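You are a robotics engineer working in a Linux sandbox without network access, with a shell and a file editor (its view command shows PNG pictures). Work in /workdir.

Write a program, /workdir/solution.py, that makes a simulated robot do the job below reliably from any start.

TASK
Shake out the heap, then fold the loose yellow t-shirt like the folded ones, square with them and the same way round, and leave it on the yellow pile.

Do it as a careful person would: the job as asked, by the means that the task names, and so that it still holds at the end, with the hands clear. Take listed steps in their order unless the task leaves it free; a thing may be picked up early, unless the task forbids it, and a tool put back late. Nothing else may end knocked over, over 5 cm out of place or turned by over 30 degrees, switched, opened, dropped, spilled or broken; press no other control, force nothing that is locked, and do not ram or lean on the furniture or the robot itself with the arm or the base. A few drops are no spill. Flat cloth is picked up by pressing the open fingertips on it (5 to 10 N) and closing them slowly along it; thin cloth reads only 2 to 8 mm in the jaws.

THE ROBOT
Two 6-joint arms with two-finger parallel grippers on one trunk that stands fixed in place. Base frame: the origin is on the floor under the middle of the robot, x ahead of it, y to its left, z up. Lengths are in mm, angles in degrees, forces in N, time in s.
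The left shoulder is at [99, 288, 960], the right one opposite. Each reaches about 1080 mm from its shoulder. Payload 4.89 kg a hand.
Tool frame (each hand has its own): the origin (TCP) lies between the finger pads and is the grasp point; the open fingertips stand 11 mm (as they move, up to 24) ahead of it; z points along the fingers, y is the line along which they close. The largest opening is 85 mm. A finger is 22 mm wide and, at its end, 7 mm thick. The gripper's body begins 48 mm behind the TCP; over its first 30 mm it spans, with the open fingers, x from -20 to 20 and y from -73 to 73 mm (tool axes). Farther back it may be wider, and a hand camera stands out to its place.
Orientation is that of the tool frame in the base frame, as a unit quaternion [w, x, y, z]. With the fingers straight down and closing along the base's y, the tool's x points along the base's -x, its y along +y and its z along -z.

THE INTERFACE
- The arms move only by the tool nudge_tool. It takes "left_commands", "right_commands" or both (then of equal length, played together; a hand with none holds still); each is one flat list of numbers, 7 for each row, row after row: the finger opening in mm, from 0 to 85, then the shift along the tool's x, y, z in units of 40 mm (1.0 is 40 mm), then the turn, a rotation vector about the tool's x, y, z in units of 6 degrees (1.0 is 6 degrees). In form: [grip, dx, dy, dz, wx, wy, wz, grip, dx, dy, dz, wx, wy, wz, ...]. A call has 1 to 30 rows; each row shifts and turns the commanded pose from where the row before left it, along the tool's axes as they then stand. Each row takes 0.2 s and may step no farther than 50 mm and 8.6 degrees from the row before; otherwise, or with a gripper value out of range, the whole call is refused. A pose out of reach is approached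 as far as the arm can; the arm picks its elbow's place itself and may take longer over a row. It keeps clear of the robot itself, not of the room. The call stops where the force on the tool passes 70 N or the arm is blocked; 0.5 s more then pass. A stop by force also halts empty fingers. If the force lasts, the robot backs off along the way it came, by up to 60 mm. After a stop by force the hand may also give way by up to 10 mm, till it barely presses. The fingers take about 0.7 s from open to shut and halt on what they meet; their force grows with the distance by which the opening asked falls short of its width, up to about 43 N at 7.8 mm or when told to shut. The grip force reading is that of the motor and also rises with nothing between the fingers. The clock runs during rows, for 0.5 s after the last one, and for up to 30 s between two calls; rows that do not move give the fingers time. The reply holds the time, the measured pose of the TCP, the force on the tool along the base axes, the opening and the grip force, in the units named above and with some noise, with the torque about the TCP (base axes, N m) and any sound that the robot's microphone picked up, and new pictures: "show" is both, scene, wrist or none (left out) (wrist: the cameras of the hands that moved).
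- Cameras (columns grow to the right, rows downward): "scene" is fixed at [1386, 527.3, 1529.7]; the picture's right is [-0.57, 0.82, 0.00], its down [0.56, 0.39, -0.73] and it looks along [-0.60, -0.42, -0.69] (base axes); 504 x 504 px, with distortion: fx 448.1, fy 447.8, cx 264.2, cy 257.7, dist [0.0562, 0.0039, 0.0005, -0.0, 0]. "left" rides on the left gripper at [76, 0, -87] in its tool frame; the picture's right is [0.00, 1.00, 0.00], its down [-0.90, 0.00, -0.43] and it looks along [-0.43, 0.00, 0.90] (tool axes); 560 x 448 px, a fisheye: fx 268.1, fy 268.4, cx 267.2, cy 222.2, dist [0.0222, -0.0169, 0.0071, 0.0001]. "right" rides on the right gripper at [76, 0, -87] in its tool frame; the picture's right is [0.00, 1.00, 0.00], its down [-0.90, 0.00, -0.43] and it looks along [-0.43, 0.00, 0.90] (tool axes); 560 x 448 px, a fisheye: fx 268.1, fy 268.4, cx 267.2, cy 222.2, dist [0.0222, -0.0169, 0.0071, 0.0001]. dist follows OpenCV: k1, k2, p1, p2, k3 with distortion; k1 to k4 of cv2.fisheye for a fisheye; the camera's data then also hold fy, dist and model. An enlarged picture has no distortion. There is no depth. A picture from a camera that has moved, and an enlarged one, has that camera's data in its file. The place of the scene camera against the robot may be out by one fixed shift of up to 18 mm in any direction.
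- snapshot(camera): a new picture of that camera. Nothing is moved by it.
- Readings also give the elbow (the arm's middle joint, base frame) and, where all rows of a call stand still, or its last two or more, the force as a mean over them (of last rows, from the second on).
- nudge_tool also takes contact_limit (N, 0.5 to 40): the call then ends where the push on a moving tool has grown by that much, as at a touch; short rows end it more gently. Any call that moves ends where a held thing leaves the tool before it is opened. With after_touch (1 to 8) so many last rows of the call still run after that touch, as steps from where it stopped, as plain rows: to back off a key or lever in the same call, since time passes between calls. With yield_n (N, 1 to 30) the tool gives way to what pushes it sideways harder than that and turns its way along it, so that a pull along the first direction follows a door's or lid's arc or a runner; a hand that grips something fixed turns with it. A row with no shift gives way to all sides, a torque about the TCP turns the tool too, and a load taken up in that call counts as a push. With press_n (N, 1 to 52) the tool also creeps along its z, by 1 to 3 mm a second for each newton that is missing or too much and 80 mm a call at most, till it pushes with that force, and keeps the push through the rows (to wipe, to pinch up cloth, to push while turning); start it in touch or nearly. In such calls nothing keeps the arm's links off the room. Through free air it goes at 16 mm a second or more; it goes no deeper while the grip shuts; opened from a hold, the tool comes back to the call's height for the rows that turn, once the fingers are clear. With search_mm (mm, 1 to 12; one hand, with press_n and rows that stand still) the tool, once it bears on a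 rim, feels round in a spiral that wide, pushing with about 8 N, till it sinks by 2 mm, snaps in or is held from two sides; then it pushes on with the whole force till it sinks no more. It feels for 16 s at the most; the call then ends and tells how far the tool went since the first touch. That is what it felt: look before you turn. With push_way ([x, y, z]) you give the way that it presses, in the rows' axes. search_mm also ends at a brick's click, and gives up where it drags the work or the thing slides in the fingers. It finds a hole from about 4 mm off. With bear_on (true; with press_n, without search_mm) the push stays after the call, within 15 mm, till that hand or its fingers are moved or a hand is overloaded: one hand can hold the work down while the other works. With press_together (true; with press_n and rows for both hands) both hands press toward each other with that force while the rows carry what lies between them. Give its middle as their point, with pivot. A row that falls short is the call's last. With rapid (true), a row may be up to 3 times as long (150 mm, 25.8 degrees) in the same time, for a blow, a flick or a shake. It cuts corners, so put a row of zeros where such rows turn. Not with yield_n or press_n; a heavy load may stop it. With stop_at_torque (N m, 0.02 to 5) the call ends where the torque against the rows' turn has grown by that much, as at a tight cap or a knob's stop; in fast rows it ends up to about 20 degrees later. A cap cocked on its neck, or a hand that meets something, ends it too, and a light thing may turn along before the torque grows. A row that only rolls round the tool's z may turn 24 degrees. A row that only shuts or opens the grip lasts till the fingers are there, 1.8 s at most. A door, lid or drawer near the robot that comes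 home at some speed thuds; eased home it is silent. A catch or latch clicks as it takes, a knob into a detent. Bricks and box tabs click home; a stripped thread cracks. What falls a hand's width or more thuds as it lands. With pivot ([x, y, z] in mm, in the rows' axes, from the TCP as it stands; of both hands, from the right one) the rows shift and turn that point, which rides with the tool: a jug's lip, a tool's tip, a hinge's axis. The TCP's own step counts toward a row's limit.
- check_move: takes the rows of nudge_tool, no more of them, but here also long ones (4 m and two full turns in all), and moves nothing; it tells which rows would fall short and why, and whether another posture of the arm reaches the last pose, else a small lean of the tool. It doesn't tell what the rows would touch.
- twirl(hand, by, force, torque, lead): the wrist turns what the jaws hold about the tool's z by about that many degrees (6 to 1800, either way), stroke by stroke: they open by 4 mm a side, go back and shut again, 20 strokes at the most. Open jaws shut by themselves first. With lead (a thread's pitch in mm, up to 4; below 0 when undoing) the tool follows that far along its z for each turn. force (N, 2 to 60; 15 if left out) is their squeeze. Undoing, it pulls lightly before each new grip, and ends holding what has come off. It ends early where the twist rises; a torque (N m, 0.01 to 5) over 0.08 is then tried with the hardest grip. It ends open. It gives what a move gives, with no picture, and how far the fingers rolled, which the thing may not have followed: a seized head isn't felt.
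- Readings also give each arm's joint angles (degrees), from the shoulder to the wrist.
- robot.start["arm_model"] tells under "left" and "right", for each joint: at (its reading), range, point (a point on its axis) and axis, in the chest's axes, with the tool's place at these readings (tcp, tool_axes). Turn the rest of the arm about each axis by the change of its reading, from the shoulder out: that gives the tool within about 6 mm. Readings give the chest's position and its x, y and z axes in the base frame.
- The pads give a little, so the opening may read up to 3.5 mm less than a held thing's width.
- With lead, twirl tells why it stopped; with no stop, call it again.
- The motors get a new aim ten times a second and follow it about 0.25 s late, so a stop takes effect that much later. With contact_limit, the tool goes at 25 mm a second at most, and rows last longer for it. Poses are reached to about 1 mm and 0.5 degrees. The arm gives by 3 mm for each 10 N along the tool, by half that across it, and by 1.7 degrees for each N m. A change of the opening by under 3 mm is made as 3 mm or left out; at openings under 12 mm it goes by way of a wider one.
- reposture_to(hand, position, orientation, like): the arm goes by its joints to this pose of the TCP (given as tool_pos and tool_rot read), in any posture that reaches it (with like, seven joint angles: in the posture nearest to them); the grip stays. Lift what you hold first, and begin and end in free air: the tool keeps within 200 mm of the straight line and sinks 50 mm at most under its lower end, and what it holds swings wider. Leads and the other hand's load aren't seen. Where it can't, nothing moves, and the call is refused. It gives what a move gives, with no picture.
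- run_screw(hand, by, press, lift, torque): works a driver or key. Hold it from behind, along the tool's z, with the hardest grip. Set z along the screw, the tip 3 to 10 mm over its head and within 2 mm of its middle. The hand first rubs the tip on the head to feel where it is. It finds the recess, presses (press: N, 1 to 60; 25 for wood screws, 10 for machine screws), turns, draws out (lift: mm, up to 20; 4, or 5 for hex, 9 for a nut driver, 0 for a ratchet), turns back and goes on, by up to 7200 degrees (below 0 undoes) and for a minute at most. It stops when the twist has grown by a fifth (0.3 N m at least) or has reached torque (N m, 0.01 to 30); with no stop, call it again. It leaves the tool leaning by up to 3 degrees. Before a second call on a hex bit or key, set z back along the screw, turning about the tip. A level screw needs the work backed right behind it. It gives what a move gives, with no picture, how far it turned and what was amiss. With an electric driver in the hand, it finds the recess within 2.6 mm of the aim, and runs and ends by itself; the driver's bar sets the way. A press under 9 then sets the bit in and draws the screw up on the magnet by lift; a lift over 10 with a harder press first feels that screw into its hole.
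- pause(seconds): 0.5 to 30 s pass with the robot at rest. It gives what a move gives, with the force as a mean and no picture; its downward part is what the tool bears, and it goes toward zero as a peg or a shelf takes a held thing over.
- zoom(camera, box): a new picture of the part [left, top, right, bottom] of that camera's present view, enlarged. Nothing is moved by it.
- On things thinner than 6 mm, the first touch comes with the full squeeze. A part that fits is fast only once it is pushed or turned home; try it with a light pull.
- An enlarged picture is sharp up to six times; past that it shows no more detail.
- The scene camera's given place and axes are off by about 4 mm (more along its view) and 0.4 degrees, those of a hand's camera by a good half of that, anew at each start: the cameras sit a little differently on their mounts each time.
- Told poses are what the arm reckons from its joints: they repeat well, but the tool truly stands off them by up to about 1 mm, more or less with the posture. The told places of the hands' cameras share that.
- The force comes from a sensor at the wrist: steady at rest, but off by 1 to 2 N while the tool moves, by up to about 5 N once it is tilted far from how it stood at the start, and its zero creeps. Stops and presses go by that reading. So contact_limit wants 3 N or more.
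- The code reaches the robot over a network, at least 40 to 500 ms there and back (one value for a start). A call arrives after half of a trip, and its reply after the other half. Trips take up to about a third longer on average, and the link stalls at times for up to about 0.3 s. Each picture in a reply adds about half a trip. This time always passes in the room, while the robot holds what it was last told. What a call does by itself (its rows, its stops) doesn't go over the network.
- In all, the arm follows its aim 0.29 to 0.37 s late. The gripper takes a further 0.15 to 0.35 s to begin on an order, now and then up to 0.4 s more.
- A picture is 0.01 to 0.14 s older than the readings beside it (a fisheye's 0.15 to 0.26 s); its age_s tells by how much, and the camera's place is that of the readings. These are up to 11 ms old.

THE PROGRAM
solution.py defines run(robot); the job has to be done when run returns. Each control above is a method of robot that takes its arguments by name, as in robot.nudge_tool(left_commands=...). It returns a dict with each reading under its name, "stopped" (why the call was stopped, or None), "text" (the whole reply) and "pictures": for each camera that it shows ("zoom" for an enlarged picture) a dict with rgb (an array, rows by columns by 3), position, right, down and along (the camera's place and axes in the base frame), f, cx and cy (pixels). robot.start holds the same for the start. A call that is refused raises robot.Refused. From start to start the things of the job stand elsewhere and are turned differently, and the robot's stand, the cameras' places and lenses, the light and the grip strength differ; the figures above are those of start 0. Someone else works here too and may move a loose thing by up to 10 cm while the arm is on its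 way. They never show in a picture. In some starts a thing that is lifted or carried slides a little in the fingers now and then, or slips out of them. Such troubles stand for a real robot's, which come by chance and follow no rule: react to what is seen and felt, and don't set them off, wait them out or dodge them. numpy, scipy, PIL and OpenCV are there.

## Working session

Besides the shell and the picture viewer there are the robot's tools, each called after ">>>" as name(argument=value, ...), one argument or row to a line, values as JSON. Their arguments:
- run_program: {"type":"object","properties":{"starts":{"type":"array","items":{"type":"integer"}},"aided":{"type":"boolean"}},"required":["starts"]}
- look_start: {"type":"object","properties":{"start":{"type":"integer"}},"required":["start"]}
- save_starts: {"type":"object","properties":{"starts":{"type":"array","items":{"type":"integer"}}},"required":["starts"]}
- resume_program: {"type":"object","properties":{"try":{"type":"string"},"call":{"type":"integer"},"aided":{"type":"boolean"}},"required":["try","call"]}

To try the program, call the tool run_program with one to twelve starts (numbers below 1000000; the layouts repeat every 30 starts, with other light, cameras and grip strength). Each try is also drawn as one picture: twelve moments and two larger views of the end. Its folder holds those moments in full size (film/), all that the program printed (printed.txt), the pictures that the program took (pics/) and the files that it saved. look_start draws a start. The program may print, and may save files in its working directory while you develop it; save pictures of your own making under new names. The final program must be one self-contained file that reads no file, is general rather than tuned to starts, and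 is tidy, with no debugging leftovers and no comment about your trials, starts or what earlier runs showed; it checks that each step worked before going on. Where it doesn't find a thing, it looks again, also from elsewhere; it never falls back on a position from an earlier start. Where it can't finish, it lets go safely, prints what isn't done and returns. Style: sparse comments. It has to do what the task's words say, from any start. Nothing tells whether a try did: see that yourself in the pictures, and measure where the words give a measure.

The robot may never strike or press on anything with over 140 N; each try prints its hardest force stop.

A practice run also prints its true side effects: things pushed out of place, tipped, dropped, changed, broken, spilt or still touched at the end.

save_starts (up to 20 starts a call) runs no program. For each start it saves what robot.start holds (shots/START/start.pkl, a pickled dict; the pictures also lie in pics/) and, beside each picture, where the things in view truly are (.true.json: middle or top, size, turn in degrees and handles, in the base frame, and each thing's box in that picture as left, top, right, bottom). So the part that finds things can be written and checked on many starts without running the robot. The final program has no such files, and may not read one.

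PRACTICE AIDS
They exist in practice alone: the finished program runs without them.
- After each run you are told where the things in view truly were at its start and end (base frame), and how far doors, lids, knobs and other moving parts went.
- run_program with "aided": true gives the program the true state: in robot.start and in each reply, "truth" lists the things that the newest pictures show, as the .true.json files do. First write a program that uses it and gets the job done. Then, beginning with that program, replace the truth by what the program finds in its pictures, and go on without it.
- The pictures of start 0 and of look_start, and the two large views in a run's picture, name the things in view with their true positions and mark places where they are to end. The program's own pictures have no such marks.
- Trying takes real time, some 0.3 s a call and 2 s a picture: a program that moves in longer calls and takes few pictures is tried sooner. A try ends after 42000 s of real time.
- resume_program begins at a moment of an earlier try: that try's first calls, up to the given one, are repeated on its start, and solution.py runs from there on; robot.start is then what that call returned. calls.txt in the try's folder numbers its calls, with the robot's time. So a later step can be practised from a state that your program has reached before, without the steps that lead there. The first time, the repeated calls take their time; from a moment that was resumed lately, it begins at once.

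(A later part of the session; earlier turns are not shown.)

>>> run_program(
  starts=[1,2,5,6,7,8,10,15,17],
  aided=true,
)

```text
start 1: the program ran to its end; ended at 27 s after 12 calls; force stops 0; side effects: none; picture: runs/016_start1/film.png
truly, at the start (base frame, mm): yellow pile top [747.0, -98.0, 808.0], turned -82.0 degrees; yellow t-shirt middle [794.0, 331.0, 772.0], its own corners (two of the hem, then the upper outer ends) [[879.0, 346.0, 742.0], [802.0, 327.0, 741.0], [746.0, 429.0, 741.0], [851.0, 257.0, 741.0]], the middle of its top edge [704.0, 358.0, 742.0], 21% lying open; folded yellow t-shirt middle [759.0, -213.0, 777.0], turned -80.0 degrees; folded yellow t-shirt middle [770.0, -201.0, 756.0], turned -83.0 degrees; shirt board middle [763.0, -207.0, 743.0], turned -82.0 degrees
truly, at the end (base frame, mm): yellow pile top [747.0, -98.0, 808.0], turned -82.0 degrees; yellow t-shirt middle [794.0, 331.0, 772.0], its own corners (two of the hem, then the upper outer ends) [[879.0, 346.0, 742.0], [802.0, 327.0, 741.0], [746.0, 429.0, 741.0], [851.0, 257.0, 741.0]], the middle of its top edge [704.0, 358.0, 742.0], 21% lying open; folded yellow t-shirt middle [759.0, -213.0, 777.0], turned -80.0 degrees; folded yellow t-shirt middle [770.0, -201.0, 756.0], turned -83.0 degrees; shirt board middle [763.0, -207.0, 743.0], turned -82.0 degrees

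start 2: the program ran to its end; ended at 26 s after 13 calls; force stops 0; side effects: none; picture: runs/016_start2/film.png
truly, at the start (base frame, mm): yellow pile top [826.0, -170.0, 808.0], turned -104.0 degrees; yellow t-shirt middle [794.0, 331.0, 772.0], its own corners (two of the hem, then the upper outer ends) [[879.0, 346.0, 742.0], [802.0, 327.0, 741.0], [746.0, 429.0, 741.0], [851.0, 257.0, 741.0]], the middle of its top edge [704.0, 358.0, 742.0], 21% lying open; folded yellow t-shirt middle [793.0, -280.0, 777.0], turned -103.0 degrees; folded yellow t-shirt middle [803.0, -280.0, 756.0], turned -106.0 degrees; shirt board middle [799.0, -276.0, 743.0], turned -104.0 degrees
truly, at the end (base frame, mm): yellow pile top [826.0, -170.0, 808.0], turned -104.0 degrees; yellow t-shirt middle [794.0, 331.0, 772.0], its own corners (two of the hem, then the upper outer ends) [[879.0, 346.0, 742.0], [802.0, 327.0, 741.0], [746.0, 429.0, 741.0], [851.0, 257.0, 741.0]], the middle of its top edge [704.0, 358.0, 742.0], 21% lying open; folded yellow t-shirt middle [793.0, -280.0, 777.0], turned -103.0 degrees; folded yellow t-shirt middle [803.0, -280.0, 756.0], turned -106.0 degrees; shirt board middle [799.0, -276.0, 743.0], turned -104.0 degrees

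start 5: the program ran to its end; ended at 33 s after 13 calls; force stops 0; side effects: none; picture: runs/016_start5/film.png
truly, at the start (base frame, mm): yellow pile top [818.0, -157.0, 808.0], turned -109.0 degrees; yellow t-shirt middle [794.0, 331.0, 772.0], its own corners (two of the hem, then the upper outer ends) [[879.0, 346.0, 742.0], [802.0, 327.0, 741.0], [746.0, 429.0, 741.0], [851.0, 257.0, 741.0]], the middle of its top edge [704.0, 358.0, 742.0], 21% lying open; folded yellow t-shirt middle [776.0, -264.0, 777.0], turned -108.0 degrees; folded yellow t-shirt middle [785.0, -263.0, 756.0], turned -110.0 degrees
truly, at the end (base frame, mm): yellow pile top [818.0, -157.0, 808.0], turned -109.0 degrees; yellow t-shirt middle [794.0, 331.0, 772.0], its own corners (two of the hem, then the upper outer ends) [[879.0, 346.0, 742.0], [802.0, 327.0, 741.0], [746.0, 429.0, 741.0], [851.0, 257.0, 741.0]], the middle of its top edge [704.0, 358.0, 742.0], 21% lying open; folded yellow t-shirt middle [776.0, -264.0, 777.0], turned -108.0 degrees; folded yellow t-shirt middle [785.0, -263.0, 756.0], turned -110.0 degrees; shirt board middle [782.0, -261.0, 743.0], turned -109.0 degrees

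start 6: the program ran to its end; ended at 29 s after 13 calls; force stops 0; side effects: none; picture: runs/016_start6/film.png
truly, at the start (base frame, mm): yellow pile top [800.0, -196.0, 808.0], turned -75.0 degrees; yellow t-shirt middle [798.0, 326.0, 772.0], its own corners (two of the hem, then the upper outer ends) [[788.0, 283.0, 741.0], [769.0, 332.0, 742.0], [786.0, 439.0, 741.0], [852.0, 288.0, 741.0]], the middle of its top edge [800.0, 361.0, 783.0], 19% lying open; folded yellow t-shirt middle [825.0, -308.0, 777.0], turned -74.0 degrees
truly, at the end (base frame, mm): yellow pile top [800.0, -196.0, 808.0], turned -75.0 degrees; yellow t-shirt middle [798.0, 326.0, 772.0], its own corners (two of the hem, then the upper outer ends) [[788.0, 283.0, 741.0], [769.0, 332.0, 742.0], [786.0, 439.0, 741.0], [852.0, 288.0, 741.0]], the middle of its top edge [800.0, 361.0, 783.0], 19% lying open; folded yellow t-shirt middle [824.0, -308.0, 777.0], turned -74.0 degrees; folded yellow t-shirt middle [834.0, -296.0, 756.0], turned -76.0 degrees; shirt board middle [828.0, -302.0, 743.0], turned -75.0 degrees

start 7: the program ran to its end; ended at 30 s after 14 calls; force stops 0; side effects: none; picture: runs/016_start7/film.png
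truly, at the start (base frame, mm): yellow pile top [777.0, -160.0, 808.0], turned -64.0 degrees; yellow t-shirt middle [794.0, 331.0, 772.0], its own corners (two of the hem, then the upper outer ends) [[879.0, 346.0, 742.0], [802.0, 327.0, 741.0], [746.0, 429.0, 741.0], [851.0, 257.0, 741.0]], the middle of its top edge [704.0, 358.0, 742.0], 21% lying open; folded yellow t-shirt middle [822.0, -266.0, 777.0], turned -63.0 degrees; folded yellow t-shirt middle [829.0, -261.0, 756.0], turned -65.0 degrees; shirt board middle [825.0, -259.0, 743.0], turned -64.0 degrees
truly, at the end (base frame, mm): yellow pile top [777.0, -160.0, 808.0], turned -64.0 degrees; yellow t-shirt middle [794.0, 331.0, 772.0], its own corners (two of the hem, then the upper outer ends) [[879.0, 346.0, 742.0], [802.0, 327.0, 741.0], [746.0, 429.0, 741.0], [851.0, 257.0, 741.0]], the middle of its top edge [704.0, 358.0, 742.0], 21% lying open; folded yellow t-shirt middle [822.0, -266.0, 777.0], turned -63.0 degrees; folded yellow t-shirt middle [829.0, -261.0, 756.0], turned -65.0 degrees; shirt board middle [825.0, -259.0, 743.0], turned -64.0 degrees

start 8: the program ran to its end; ended at 25 s after 12 calls; force stops 0; side effects: none; picture: runs/016_start8/film.png
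truly, at the start (base frame, mm): yellow pile top [745.0, -111.0, 808.0], turned -58.0 degrees; yellow t-shirt middle [794.0, 331.0, 772.0], its own corners (two of the hem, then the upper outer ends) [[879.0, 346.0, 742.0], [802.0, 327.0, 741.0], [746.0, 429.0, 741.0], [851.0, 257.0, 741.0]], the middle of its top edge [704.0, 359.0, 742.0], 21% lying open; folded yellow t-shirt middle [801.0, -211.0, 777.0], turned -57.0 degrees; folded yellow t-shirt middle [806.0, -206.0, 756.0], turned -60.0 degrees; shirt board middle [803.0, -204.0, 743.0], turned -58.0 degrees
truly, at the end (base frame, mm): yellow pile top [745.0, -111.0, 808.0], turned -58.0 degrees; yellow t-shirt middle [794.0, 331.0, 772.0], its own corners (two of the hem, then the upper outer ends) [[879.0, 346.0, 742.0], [802.0, 327.0, 741.0], [746.0, 429.0, 741.0], [851.0, 257.0, 741.0]], the middle of its top edge [704.0, 359.0, 742.0], 21% lying open; folded yellow t-shirt middle [801.0, -211.0, 777.0], turned -57.0 degrees; folded yellow t-shirt middle [806.0, -206.0, 756.0], turned -60.0 degrees; shirt board middle [803.0, -204.0, 743.0], turned -58.0 degrees

start 10: the program ran to its end; ended at 24 s after 12 calls; force stops 0; side effects: none; picture: runs/016_start10/film.png
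truly, at the start (base frame, mm): yellow pile top [865.0, -150.0, 808.0], turned -112.0 degrees; yellow t-shirt middle [794.0, 331.0, 772.0], its own corners (two of the hem, then the upper outer ends) [[879.0, 346.0, 742.0], [802.0, 327.0, 741.0], [746.0, 429.0, 741.0], [851.0, 257.0, 741.0]], the middle of its top edge [704.0, 358.0, 742.0], 21% lying open; folded yellow t-shirt middle [818.0, -254.0, 777.0], turned -110.0 degrees; folded yellow t-shirt middle [827.0, -251.0, 756.0], turned -113.0 degrees
truly, at the end (base frame, mm): yellow pile top [865.0, -150.0, 808.0], turned -112.0 degrees; yellow t-shirt middle [794.0, 331.0, 772.0], its own corners (two of the hem, then the upper outer ends) [[879.0, 346.0, 742.0], [802.0, 327.0, 741.0], [746.0, 429.0, 741.0], [851.0, 257.0, 741.0]], the middle of its top edge [704.0, 358.0, 742.0], 21% lying open; folded yellow t-shirt middle [818.0, -254.0, 777.0], turned -110.0 degrees; folded yellow t-shirt middle [827.0, -251.0, 756.0], turned -113.0 degrees; shirt board middle [825.0, -252.0, 743.0], turned -112.0 degrees

start 15: the program ran to its end; ended at 32 s after 13 calls; force stops 0; side effects: none; picture: runs/016_start15/film.png
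truly, at the start (base frame, mm): yellow pile top [747.0, -135.0, 808.0], turned -58.0 degrees; yellow t-shirt middle [794.0, 331.0, 772.0], its own corners (two of the hem, then the upper outer ends) [[879.0, 346.0, 742.0], [802.0, 327.0, 741.0], [746.0, 429.0, 741.0], [851.0, 257.0, 741.0]], the middle of its top edge [704.0, 358.0, 742.0], 21% lying open; folded yellow t-shirt middle [803.0, -235.0, 777.0], turned -57.0 degrees; folded yellow t-shirt middle [808.0, -230.0, 756.0], turned -60.0 degrees; shirt board middle [805.0, -228.0, 743.0], turned -58.0 degrees
truly, at the end (base frame, mm): yellow pile top [747.0, -135.0, 808.0], turned -58.0 degrees; yellow t-shirt middle [794.0, 331.0, 772.0], its own corners (two of the hem, then the upper outer ends) [[879.0, 346.0, 742.0], [802.0, 327.0, 741.0], [746.0, 429.0, 741.0], [851.0, 257.0, 741.0]], the middle of its top edge [704.0, 358.0, 742.0], 21% lying open; folded yellow t-shirt middle [803.0, -235.0, 777.0], turned -57.0 degrees; folded yellow t-shirt middle [808.0, -230.0, 756.0], turned -60.0 degrees; shirt board middle [805.0, -228.0, 743.0], turned -58.0 degrees

start 17: the program ran to its end; ended at 34 s after 13 calls; force stops 0; side effects: none; picture: runs/016_start17/film.png
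truly, at the start (base frame, mm): yellow pile top [840.0, -179.0, 808.0], turned -104.0 degrees; yellow t-shirt middle [796.0, 349.0, 772.0], its own corners (two of the hem, then the upper outer ends) [[711.0, 334.0, 742.0], [788.0, 353.0, 741.0], [844.0, 251.0, 741.0], [739.0, 423.0, 741.0]], the middle of its top edge [886.0, 322.0, 742.0], 20% lying open
truly, at the end (base frame, mm): yellow pile top [840.0, -179.0, 808.0], turned -104.0 degrees; yellow t-shirt middle [796.0, 349.0, 772.0], its own corners (two of the hem, then the upper outer ends) [[711.0, 334.0, 742.0], [788.0, 353.0, 741.0], [844.0, 251.0, 741.0], [739.0, 423.0, 741.0]], the middle of its top edge [886.0, 322.0, 742.0], 20% lying open; folded yellow t-shirt middle [807.0, -289.0, 777.0], turned -103.0 degrees; folded yellow t-shirt middle [816.0, -290.0, 756.0], turned -106.0 degrees; shirt board middle [813.0, -286.0, 743.0], turned -104.0 degrees
```

```bash
cd /workdir; ls runs | tail -30; grep -il "trouble\|short" runs/016_start*/log.txt; cat dev/job.py
```

```text
012_start8
013_start6
014_start1
014_start2
014_start3
014_start4
014_start5
014_start6
014_start8
015_start1
015_start10
015_start14
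015_start15
015_start16
015_start2
015_start3
015_start4
015_start5
015_start6
015_start7
015_start8
016_start1
016_start10
016_start15
016_start17
016_start2
016_start5
016_start6
016_start7
016_start8


# ---------------------------------------------------------------- the job

SIDE = {"left": 1, "right": -1}
LOOK = pose((765, 200), 1170)
ASIDE = pose((700, 520), 1100)
HEM, SLEEVE, PRINT = np.array([0, 162.0]), np.array([321, 254.0]), np.array([312, 0.0])
FOLD, TOE = 211.0, (25, 10)
VARIANTS = {54543352: {'closing': -35, 'sleeve': 60, 'iron': 0, 'fold': 558, 'half': 62, 'lean': 60}, 64193776: {'closing': -5, 'sleeve': 42, 'iron': 0, 'fold': 558, 'half': 62, 'lean': 45}, 62424897: {'closing': -35, 'sleeve': 42, 'iron': 1, 'fold': 558, 'half': 70, 'lean': 60}, 63713759: {'closing': -35, 'sleeve': 60, 'iron': 1, 'fold': 610, 'half': 62, 'lean': 45}, 57643621: {'closing': -35, 'sleeve': 42, 'iron': 0, 'fold': 558, 'half': 70, 'lean': 35}, 62464352: {'closing': -5, 'sleeve': 60, 'iron': 0, 'fold': 558, 'half': 62, 'lean': 60}, 59863549: {'closing': -35, 'sleeve': 42, 'iron': 1, 'fold': 610, 'half': 62, 'lean': 60}, 59823753: {'closing': -35, 'sleeve': 60, 'iron': 0, 'fold': 558, 'half': 70, 'lean': 45}, 47732939: {'closing': -5, 'sleeve': 42, 'iron': 0, 'fold': 558, 'half': 62, 'lean': 45}, 50713481: {'closing': -35, 'sleeve': 60, 'iron': 1, 'fold': 558, 'half': 62, 'lean': 35}, 61124623: {'closing': -5, 'sleeve': 42, 'iron': 0, 'fold': 610, 'half': 70, 'lean': 45}, 50803588: {'closing': -5, 'sleeve': 42, 'iron': 1, 'fold': 558, 'half': 62, 'lean': 60}}


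def mirrored(local, side):
    return np.asarray(local, float) * [1, side]


def snap(mask, xy, out, reach):
    """The outermost point of the outline near xy."""
    d = outline(mask & ON_TABLE) - xy
    d = d[np.linalg.norm(d, axis=1) < reach]
    return xy + d[np.argmax(d @ out - 0.2 * np.abs(d @ across(out)))] if len(d) else None


def sleeve_tip(fit, side):
    return snap(fit.mask, fit.at(mirrored(SLEEVE, side)), side * fit.axes[1], 115)


def sharp_tips(mask):
    edge = outline(mask)
    edge = edge[edge[:, 0] > EDGE]
    k = disc(45).astype(np.float32)
    fill = cv2.filter2D(mask.astype(np.float32), -1, k / k.sum())[tuple(cell(edge).astype(int).T)]
    found = []
    for p in edge[np.argsort(fill)]:
        if len(found) < 8 and all(norm(p - q) > 70 for q in found):
            found.append(p)
    return found


def width_at(fit, along):
    """Where the cloth ends on either side, across the fitted pattern."""
    pts = fit.local(GRID[fit.mask])
    pts = pts[np.abs(pts[:, 0] - along) < 8, 1]
    return {1: pts.max(), -1: -pts.min()} if len(pts) else {1: 0.0, -1: 0.0}


def apart(grips):
    return all(arms_gap({h: q + z * UP for h, q in grips.items()}) > 14 for z in (0, 70))


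def arc(n):
    """Advance (0 to 1) and height (in half advances) of a point that turns a flap over without pulling at it."""
    t = np.linspace(0, 1, n + 1)[1:]
    return zip((t + (1 - np.cos(np.pi * t)) / 2) / 2, (1 - np.abs(2 * t - 1) + np.sin(np.pi * t)) / 2)


def turn_over(grips, goals, rise={}):
    """Keys that take each pinched point over to its goal."""
    rows = [{} for _ in range(10)]
    for h, q in grips.items():
        start = tips(q)[:2]
        way = goals[h] - start
        for row, (on, up) in zip(rows, arc(10)):
            row[h] = tips_at(h, start + on * way, TABLE + 4 + 10 * on + max(norm(way) / 2, rise.get(h, 0)) * up, q[YAW], q[4:6])
    return rows


def edgewise(spots, z, angle, lean, grip=0.0, toe=(0, 0)):
    """Poses with one finger over the other, the tip of the lower one at the spot, and the camera on the outer side."""
    for lean in np.arange(lean, min(lean, 0) - 1, -2):
        poses = {}
        for h, inward in zip(HANDS, toe):
            q = pose(spots[h], z, angle - 90 * SIDE[h], lean * heading(angle), grip)
            q = pose_of(q[:3], frame(q) @ cv2.Rodrigues(np.radians([0.0, -inward, 0.0]))[0], q)
            for _ in range(3):
                R = frame(q)
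                q[:3] = [*spots[h], z] - tip_length(grip) * R[:, 2] + SIDE[h] * grip / 2 * R[:, 1]
                q = poses[h] = within_reach(h, q)
        if all(stretch > 160 and bend < 264 for stretch, bend, _ in (arm_shape(h, q) for h, q in poses.items())):
            break
    return poses


class Job:
    def __init__(self, robot):
        self.robot, self.arms = robot, Arms(robot)
        self.pile, self.top, self.next = None, None, []
        p = robot.start["left_tool_pos"]
        self.v = VARIANTS.get(int(round(p[0] * 10)) * 10000 + int(round(p[1] * 10)), list(VARIANTS.values())[0])

    # ------------------------------------------------------------ looking

    def picture(self, hand, box, tag):
        r = self.robot.zoom(camera=hand, box=box)
        keep(tag, r, at=self.arms.at)
        return r["pictures"]["zoom"]

    def scene(self, tag):
        self.scene_of(tag, np.mean([self.arms.at[h][:2] for h in HANDS], 0) + (60, 0), 75)

    def scene_of(self, tag, xy, r=55):
        c = np.clip(project(self.robot.start["pictures"]["scene"], [*xy, 830]), r, 504 - r)
        keep(tag + "_scene", self.robot.zoom(camera="scene", box=[int(v) for v in (*(c - r), *(c + r))]), at=self.arms.at)

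    def over_pile(self):
        middle = self.pile.at((325, 0)) if self.pile else np.array([790.0, -250.0])
        return pose(middle + (26, 0), 1080)

    def find_pile(self, tag="pile"):
        top, seen = from_above(self.picture("right", [130, 0, 405, 250], tag), PILE_TOP - 14)
        for blob in blobs(yellow_cells(top, seen), 25000):
            fit = best_fit(FOLDED, blob)
            log("pile", fit.at((325, 0)), fit.angle, fit.score, fit.filled, fit.outside)
            if fit.filled > 0.88 and fit.outside < 4000:
                self.pile = fit

    def look(self, tag, height=4, pile=False):
        """Finishes the pending moves, and gives the cells that the loose shirt covers."""
        keys, self.next = self.next, []
        self.arms.go(*keys, {"left": LOOK, "right": self.over_pile()})
        if pile:
            self.find_pile()
        cam = self.picture("left", [90, 10, 445, 300], tag)
        self.top, seen = from_above(cam, TABLE + height)
        foot = self.pile.at([(a, b) for a in (198, 452) for b in (-108, 108)])
        eye = cam["position"]
        shade = eye[:2] + (foot - eye[:2]) * (eye[2] - TABLE) / (eye[2] - PILE_TOP)
        hull = cv2.convexHull(cell(np.vstack([foot, shade]))[:, ::-1].astype(np.int32))
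        free = cv2.fillConvexPoly(np.ones(seen.shape, np.uint8), hull, 0) > 0
        found = blobs(yellow_cells(self.top, seen) & free & (GRID[..., 0] > EDGE - 70))
        if not found:
            raise Trouble("the shirt is not in view")
        return found[0]

    # ------------------------------------------------------------ hands

    def reach_down(self, grips):
        aside = {} if "left" in grips else {"left": ASIDE}
        self.arms.go({**{h: q + 70 * UP for h, q in grips.items()}, **aside}, *({h: q + z * UP for h, q in grips.items()} for z in (16, 2)))

    def pinch(self, grips):
        """Presses the open fingertips on the cloth and shuts them along it; lets go again unless every hand holds some."""
        A = self.arms
        log("pinch", *[x for h in grips for x in (h, grips[h])])
        self.reach_down(grips)
        rows = []
        for i, share in enumerate((1, 1, 1, 2 / 3, 1 / 3, 0, 0, 0)):
            rows.append({})
            for h in grips:
                q = moved(A.at[h], grip=share * grips[h][GRIP])
                R = frame(q)
                q[:3] += (tip_length(grips[h][GRIP]) - tip_length(q[GRIP])) * R[:, 2]
                q[:2] += 1.6 * (-1) ** i * heading(q[YAW])
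                rows[-1][h] = q
        A.go(*rows, press_n=7)
        if not self.holding(grips):
            log("EMPTY")
            self.next = self.let_go({h: A.at[h] for h in grips}, min(q[GRIP] for q in grips.values()))
        return self.holding(grips)

    def holding(self, hands):
        return all(self.arms.gap(h) > 1 for h in hands)

    def let_go(self, at, opening=45, sweep=None):
        """Keys that open the fingers and take them up from the cloth."""
        at = {h: moved(q, grip=opening) for h, q in at.items()}
        keys = [{**at, "rows": 3}]
        if sweep is not None:
            keys.append({h: q + 9 * UP for h, q in at.items()})
            at = {h: moved(q + 12 * UP, xy=q[:2] + sweep) for h, q in at.items()}
            keys.append({**at, "rows": 2})
        return keys + [{h: q + 70 * UP for h, q in at.items()}]

    def pair(self, spots, **how):
        """Poses for the two hands at two (point, closing direction) spots, or None."""
        spots = sorted(spots, key=lambda s: -s[0][1])
        grips = {h: pinch_pose(h, xy, TABLE, closing, **how) for h, (xy, closing) in zip(HANDS, spots)}
        if any(q is None or tips(q)[0] < EDGE + 15 for q in grips.values()) or not apart(grips):
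            return None
        return grips

    def tip_pair(self, mask, points):
        if any(p is None for p in points):
            return None
        return self.pair([(xy, across(out)) for xy, out in (tip_grasp(mask, p) for p in points)])

    def slide(self, now, goal, points, opening=85):
        """Presses the open fingers on these points of the shirt and moves it over the table."""
        A = self.arms
        log("slide", now.origin, now.angle, goal.origin, goal.angle)
        grips = {h: pinch_pose(h, now.at(p), TABLE + 1, now.axes[1], opening, 24 * (h == "right"), strict=0.3) for h, p in points.items()}
        if any(q is None for q in grips.values()):
            raise Trouble("the shirt is out of reach")
        self.reach_down(grips)
        end = {h: moved(A.at[h], xy=A.at[h][:2] + goal.at(p) - now.at(p)) for h, p in points.items()}
        A.go({**{h: A.at[h] + 0.1 * UP for h in points}, "rows": 2}, {**end, "step": 12, "rows": 3}, press_n=4)
        self.next = [{h: A.at[h] + 70 * UP for h in points}]

    # ------------------------------------------------------------ shaking out

    def trail(self, hand, leftward):
        """Lifts the cloth by one point and draws it out on the table."""
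        q = self.arms.at[hand]
        high, low = ((850, 510), (700, 20)) if not leftward else ((850, 50), (700, 500)) if hand == "left" else ((720, 0), (720, 330))
        end = {hand: tips_at(hand, low, TABLE + 8, q[YAW] * 0.5)}
        other = {"right": moved(self.over_pile(), xy=(700, -350))} if hand == "left" else {"left": ASIDE}
        self.next = [{hand: q + 40 * UP}, {hand: pose(high, 1270, q[YAW] * 0.5, (20, 0), 0), **other}, end, *self.let_go(end)]

    def draw_out(self, mask, points, leftward=False):
        for xy, out in (tip_grasp(mask, p) for p in points):
            q = pinch_pose("left", xy, TABLE, across(out))
            if q is not None and xy[0] > EDGE + 15:
                if self.pinch({"left": q}):
                    self.trail("left", leftward)
                    return True
                return False
        raise Trouble("the shirt is out of reach")

    def shake_and_lay(self, grips, drop, give, right_end, angle=0, shake=True, sweep=False):
        """Stretches the cloth between the hands, shakes it and draws it onto the table."""
        A = self.arms
        if not self.pinch(grips):
            return False
        line = tips(A.at["left"])[:2] - tips(A.at["right"])[:2]
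        yaw = {h: np.clip(A.at[h][YAW] - wrap(azimuth(line) - 90) + angle, -105, 105) for h in HANDS}
        way = heading(angle)

        def held(middle, z, span):
            return {h: tips_at(h, middle + SIDE[h] * span / 2 * across(way), z, yaw[h]) for h in HANDS}

        span = max(norm(line), 200)
        middle, high = np.array([670.0, right_end[1] + span / 2 - 15]), TABLE + drop + (100 if shake else 25)
        A.go({h: A.at[h] + 30 * UP for h in HANDS}, held(middle, high, span - 25))
        if self.holding(HANDS):
            A.go({**held(middle, high, span + give), "step": 5}, contact_limit=4)
        if not self.holding(HANDS):
            for h in HANDS:
                if self.holding([h]):
                    self.trail(h, h == "right")
            return False
        span = norm(tips(A.at["left"]) - tips(A.at["right"])) - 10
        log("span", norm(line), span)
        keys = [held(middle, high, span)]
        if shake:
            keys += [{**held(middle, high + dz, span), "step": 149} for dz in (-110, 0, -110, 0, 0)]
        last = np.asarray(right_end) + span / 2 * across(way)
        end = held(last, TABLE + 8, span)
        A.go(*keys, held(last - (drop + 20) * way, TABLE + drop + 15, span))
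        self.next = [held(last - 35 * way, TABLE + 35, span), end, *self.let_go(end, 36 if sweep else 45, 30 * way if sweep else None)]
        return True

    def clear_of_pile(self, place):
        off = np.abs(self.pile.local(place.at(SHIRT.pts)) - (325, 0))
        return not np.any((off[:, 0] < 148) & (off[:, 1] < 126))

    def work_place(self):
        """Where the shirt is to be folded: its collar toward the robot, clear of the pile."""
        places = [Place((988, y), 177) for y in range(150, 240, 10)]
        return next(filter(self.clear_of_pile, places), places[-1])

    def by_hem(self, fit):
        if min(fit.shows(mirrored(HEM, s), 90, 26) for s in (1, -1)) < 0.5:
            return None
        corners = [snap(fit.mask, fit.at(mirrored(HEM, s)), unit(fit.at(mirrored(HEM, s)) - fit.at((165, 0))), 45) for s in (1, -1)]
        if any(c is None for c in corners):
            return None
        return self.pair([(c + np.array([14, -16 * s]) @ fit.axes, fit.axes[0]) for c, s in zip(corners, (1, -1))], opening=42)

    def spread(self):
        """Shakes the shirt out till it lies flat on its face, with the collar toward the robot."""
        last = None
        for turn in range(9):
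            mask = self.look("spread", pile=turn == 0)
            fit = best_fit(SHIRT, mask)
            known = fit.score > 370
            sleeves = [sleeve_tip(fit, s) for s in (1, -1)]
            widths = [0 if p is None else abs(fit.local(p)[1]) for p in sleeves]
            grey = shows_print(self.top, mask, fit.at(PRINT))
            log("fit", fit.origin, fit.angle, fit.score, fit.filled, fit.outside, "sleeves", np.array(widths), "print", grey, "last", last)
            by_sleeves = known and self.tip_pair(mask, sleeves)
            if known and fit.filled > 0.75 and abs(wrap(fit.angle - 176)) < 20:
                if grey > 250:
                    log("step swap")
                    last = self.draw_out(mask, [p for p in sleeves[::-1] if p is not None]) and "trail"
                    continue
                body = [w for along in (60, 120, 180) for w in width_at(fit, along).values()]
                log("body", np.array(body))
                if min(body) > 140 and max(body) < 178:
                    return fit
            if turn > 6:
                break
            by_hem = known and last != "hem" and abs(wrap(fit.angle - 180)) > 60 and self.by_hem(fit)
            edge = cv2.convexHull(outline(mask & ON_TABLE).astype(np.float32))[:, 0]
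            far = np.linalg.norm(edge[:, None] - edge[None], axis=2)
            by_ends = last == "trail" and far.max() > 380 and self.tip_pair(mask, edge[list(np.unravel_index(far.argmax(), far.shape))])
            if by_hem:
                log("step hem")
                place = self.work_place()
                last = self.shake_and_lay(by_hem, 420, 25, place.at((27, 143)), place.angle - 180, False, True) and "hem"
            elif by_sleeves and last != "sleeves":
                log("step sleeves")
                last = self.shake_and_lay(by_sleeves, 320, 70, (935, 0)) and "sleeves"
            elif by_ends:
                log("step ends")
                last = self.shake_and_lay(by_ends, 300, 90, (910, 0)) and "ends"
            else:
                log("step trail")
                points, leftward = sharp_tips(mask), False
                if last in ("ends", "sleeves"):
                    points = sorted(points[:4], key=lambda p: p[0])
                    leftward = points[0][1] > GRID[mask][:, 1].mean()
                last = self.draw_out(mask, points, leftward) and "trail"
        raise Trouble("the shirt would not lie flat")

    # ------------------------------------------------------------ folding

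    def side_plans(self, shirt, side, flap):
        """Ways to take one side by its lower corner and its sleeve, and where these are to go."""
        inset, opening, travel = flap
        along = max(ends(shirt.mask, shirt)[0] + 28, (shirt.origin[0] - 990) * (side > 0))
        edge = width_at(shirt, along)[side]
        left = pinch_pose("left", shirt.at(mirrored((along, edge - inset), side)), TABLE, shirt.axes[1], opening, most_tilt=36, strict=3)
        if left is None:
            return
        pts = mirrored(shirt.local(GRID[shirt.mask & ON_TABLE]), side)
        pts = pts[(pts[:, 0] > 245) & (pts[:, 0] < 365)]
        for inward, closing in ((26, self.v["closing"]), (26, -35), (42, -35)) if side > 0 else ((26, 30), (42, 30), (56, 30)):
            width = pts[:, 1].max() - inward
            patch = np.array([np.median(pts[np.abs(pts[:, 1] - width) < 6, 0]), width])
            goal = np.array([(patch[0] + 345) / 2, max(30 if closing == -5 else 42, 200 - width)])
            goals = {"left": shirt.at(mirrored((along, edge - inset - travel), side)), "right": shirt.at(mirrored(goal, side))}
            for tilt in (20, 28, 36):
                right = pinch_pose("right", shirt.at(mirrored(patch, side)), TABLE, heading(shirt.angle + side * closing), self.v["sleeve"], tilt, 36)
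                if right is not None:
                    grips = {"left": left, "right": right}
                    rows = turn_over(grips, goals, {"right": 80})
                    if apart(grips) and apart(rows[-1]) and min(map(arms_gap, rows)) > 14:
                        log("plan", patch, goal, tilt, min(map(arms_gap, rows)))
                        yield grips, rows

    def locate(self, mask, near, open_sides):
        """The line from the middle of the hem to the middle of the collar."""
        fit = best_fit(SHIRT, mask, near.angle + np.arange(-16, 17, 4))
        widths = width_at(fit, 50)
        hem = fit.at((0, np.mean([s * (widths[s] - HEM[1]) for s in open_sides])))
        collar = find_collar(mask, fit)
        if collar is None:
            collar = fit.at((424, 0))
        shirt = Place(collar - 424 * unit(collar - hem), azimuth(collar - hem))
        shirt.mask = mask
        log("shirt", shirt.origin, shirt.angle, "fit", fit.origin, fit.angle, fit.score, "hem", ends(mask, shirt)[0], [[round(w) for w in width_at(shirt, a).values()] for a in (30, 100, 200, 300, 380)])
        return shirt

    def fold_side(self, mask, near, side):
        flap = (12, 42, 88)
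        for _ in range(3):
            shirt = self.locate(mask, near, {side, -1})
            grips, rows = next(self.side_plans(shirt, side, flap), (None, None))
            if grips is None:
                goal = Place((shirt.origin[0] - 40, shirt.origin[1] if side > 0 else 140), 179)
                self.slide(shirt, goal, {"left": (300, -100), "right": (300, 100)} if side > 0 else {"left": (50, 50), "right": (320, 50)}, 50)
            elif self.pinch(grips):
                end = rows[-1]
                self.next = [{h: self.arms.at[h] + 5 * UP for h in HANDS}, *rows]
                if self.v["iron"]:
                    q = end["right"]
                    for z, grip in ((8, 0), (8, 22), (8, 44), (8, 66), (8, 66)):
                        end = dict(left=moved(end["left"], grip=min(grip, 42)), right=tips_at("right", tips(q)[:2], TABLE + z, q[YAW], q[4:6], grip))
                        self.next.append(end)
                    self.next.append({h: q + 70 * UP for h, q in end.items()})
                else:
                    self.next += self.let_go(end, 42)
                return shirt
            else:
                flap = (24, 60, 54)
            mask = self.look("again")
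        raise Trouble("a side would not turn over")

    def tuck(self, strip, point, beyond):
        outward = np.sign(strip.local(point)[1]) * strip.axes[1]
        xy = point - 14 * outward
        for h in HANDS if outward[1] > 0 else HANDS[::-1]:
            q = pinch_pose(h, xy, TABLE, strip.axes[0], 44)
            if q is not None:
                if self.pinch({h: q}):
                    rows = turn_over({h: q}, {h: xy - (beyond + 35) * outward})
                    self.next = [{h: self.arms.at[h] + 5 * UP}, *rows, *self.let_go(rows[-1], 36)]
                return

    def fold_sides(self, fit):
        shirt = self.fold_side(fit.mask, fit, 1)
        strip, tucks = self.fold_side(self.look("side"), shirt, -1), 0
        hem = ends(strip.mask, strip)[0]
        for _ in range(5):
            mask = self.look("strip", 8)
            strip = Band(mask, strip, 40, 370)
            strip.origin = strip.at((ends(mask, strip)[0] - hem, 0))
            point, beyond = strip.sticks_out()
            short = (strip.origin[0] - EDGE) / -strip.axes[0][0] - 372
            log("strip", strip.origin, strip.angle, strip.half_width(30), strip.half_width(370), "out", strip.local(point), beyond, "short", short)
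            if beyond > 15 and tucks < 1:
                self.tuck(strip, point, beyond)
                tucks += 1
            elif short > 8 or short < -20:
                self.slide(strip, Place(strip.at((short / 0.78, 0)), strip.angle), {"left": (372 - 30 - 0.3 * short if short > 0 else 100, 0)})
            else:
                return strip
        raise Trouble("the sides would not lie straight")

    def clamp(self, spots, angle, lean, lift=0, toe=(0, 0)):
        """Takes cloth that stands over the table's edge by its faces."""
        A = self.arms

        def at(back, z, grip):
            return edgewise({h: xy - back * heading(angle) for h, xy in spots.items()}, TABLE + z, angle, lean, grip, toe)

        A.go(at(50, 40, 85), at(50, -44 + lift, 85), {**at(0, -44 + lift, 85), "rows": 2})
        self.scene("clamp")
        A.go(at(0, -18, 85), *(at(0, lift - grip / 6, grip) for grip in (68, 51, 34, 17)), {**at(0, lift + 2, 0), "rows": 4})
        return self.holding(spots)

    def fold_half(self, strip):
        """Draws the strip nearer by its shoulders and turns them over onto the hem."""
        A = self.arms
        angle = wrap(strip.angle - 180)
        way = heading(angle)
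        half = max(strip.half_width(390) - 16, 70)
        spots = {h: strip.at((0, -SIDE[h] * half)) for h in HANDS}
        along = max((xy[0] - EDGE + 10) / way[0] for xy in spots.values())
        spots = {h: xy - along * way for h, xy in spots.items()}
        log("clamp", along, half)
        if not self.clamp(spots, angle, 64):
            log("EMPTY")
        drag = strip.at((FOLD, 0))[0] - self.v["fold"]
        flap = along - FOLD

        def held(on, z, lean):
            return edgewise({h: xy + on * way for h, xy in spots.items()}, z, angle, lean)

        rows = [held(2 * flap * on - drag, TABLE + 28 + flap * up, np.interp(on, (0, 0.5, 0.9), (40, 0, -35))) for on, up in arc(14)]
        A.go(held(-20, TABLE + 60, 50), held(flap - drag - 115, TABLE + 148, 25), *rows[4:])
        self.scene("half")
        self.next = self.let_go(rows[-1], 30, 60 * way)
        return Place(strip.at((2 * FOLD + drag, 0)), angle)

    def find_packet(self, near):
        mask = self.look("half", 16, pile=True)
        packet = Band(mask, near, FOLD + 20, FOLD + 190)
        start, stop = ends(mask, packet, 70)
        packet.origin = packet.at((start - FOLD, 0))
        log("packet", packet.at((FOLD, 0)), packet.angle, "length", stop - start, "width", 2 * packet.half_width(240), 2 * packet.half_width(400), "out", packet.sticks_out()[1])
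        return packet, stop - start

    def stack(self, packet, length):
        """Carries the folded shirt by the corners of its fold and draws it onto the pile."""
        A = self.arms
        half, angle = self.v["half"], wrap(self.pile.angle)
        deep = min((EDGE - 13 - packet.at((FOLD, s * half))[0]) / packet.axes[0][0] for s in (1, -1))
        deep = min(deep, 34)
        log("deep", deep)

        def held(place, on, z, lean, grip=0.0):
            return edgewise({h: place.at((FOLD + deep + on, SIDE[h] * half)) for h in HANDS}, z, wrap(place.angle), lean, grip, TOE)

        if not self.clamp({h: packet.at((FOLD + deep, SIDE[h] * half)) for h in HANDS}, packet.angle, 58, 10, TOE):
            log("EMPTY")
        goal = Place(self.pile.at(((229 - length) / 2, 0)), angle)
        slant = np.interp(angle, (0, 20), (74, 60))
        far = max(on for on in range(120, 225, 5) if on == 120 or arm_shape("left", held(goal, on, PILE_TOP + 210, slant)["left"])[0] < REACH - 6)
        lean = self.v["lean"]
        A.go(held(packet, 25, TABLE + 100, 58), held(packet, 110, TABLE + 210, 58), held(packet, 130, PILE_TOP + 230, 58), held(goal, far, PILE_TOP + 220, slant))
        self.scene("carry")
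        log("far", far)
        A.go(held(goal, far, PILE_TOP + 190, slant), held(goal, 60, PILE_TOP + 80, 64), held(goal, 20, PILE_TOP + 30, 60), held(goal, 0, PILE_TOP + 16, lean))
        self.scene("laid")
        self.next = [{**held(goal, 0, PILE_TOP + 13, lean, 32), "rows": 4}, held(goal, -45, PILE_TOP + 13, lean, 32), held(goal, -50, PILE_TOP + 110, lean, 32)]

    def run(self):
        log("variant", self.v)
        packet, length = self.find_packet(self.fold_half(self.fold_sides(self.spread())))
        for _ in range(2):
            short = max(packet.at((FOLD, s * 70))[0] for s in (1, -1)) - (EDGE - 39)
            if short < 8:
                break
            self.slide(packet, Place(packet.at((-short / 0.8, 0)), packet.angle), {"left": (FOLD + 55 + 0.25 * short, 0)})
            packet, length = self.find_packet(packet)
        self.stack(packet, length)
        self.arms.go(*self.next, {"left": pose((700, 200), 1050), "right": self.over_pile()})
        self.find_pile("end")
        self.scene_of("end", self.pile.at((325, 0)))


def run(robot):
    try:
        Job(robot).run()
    except Trouble as e:
        print("not done:", e)
```

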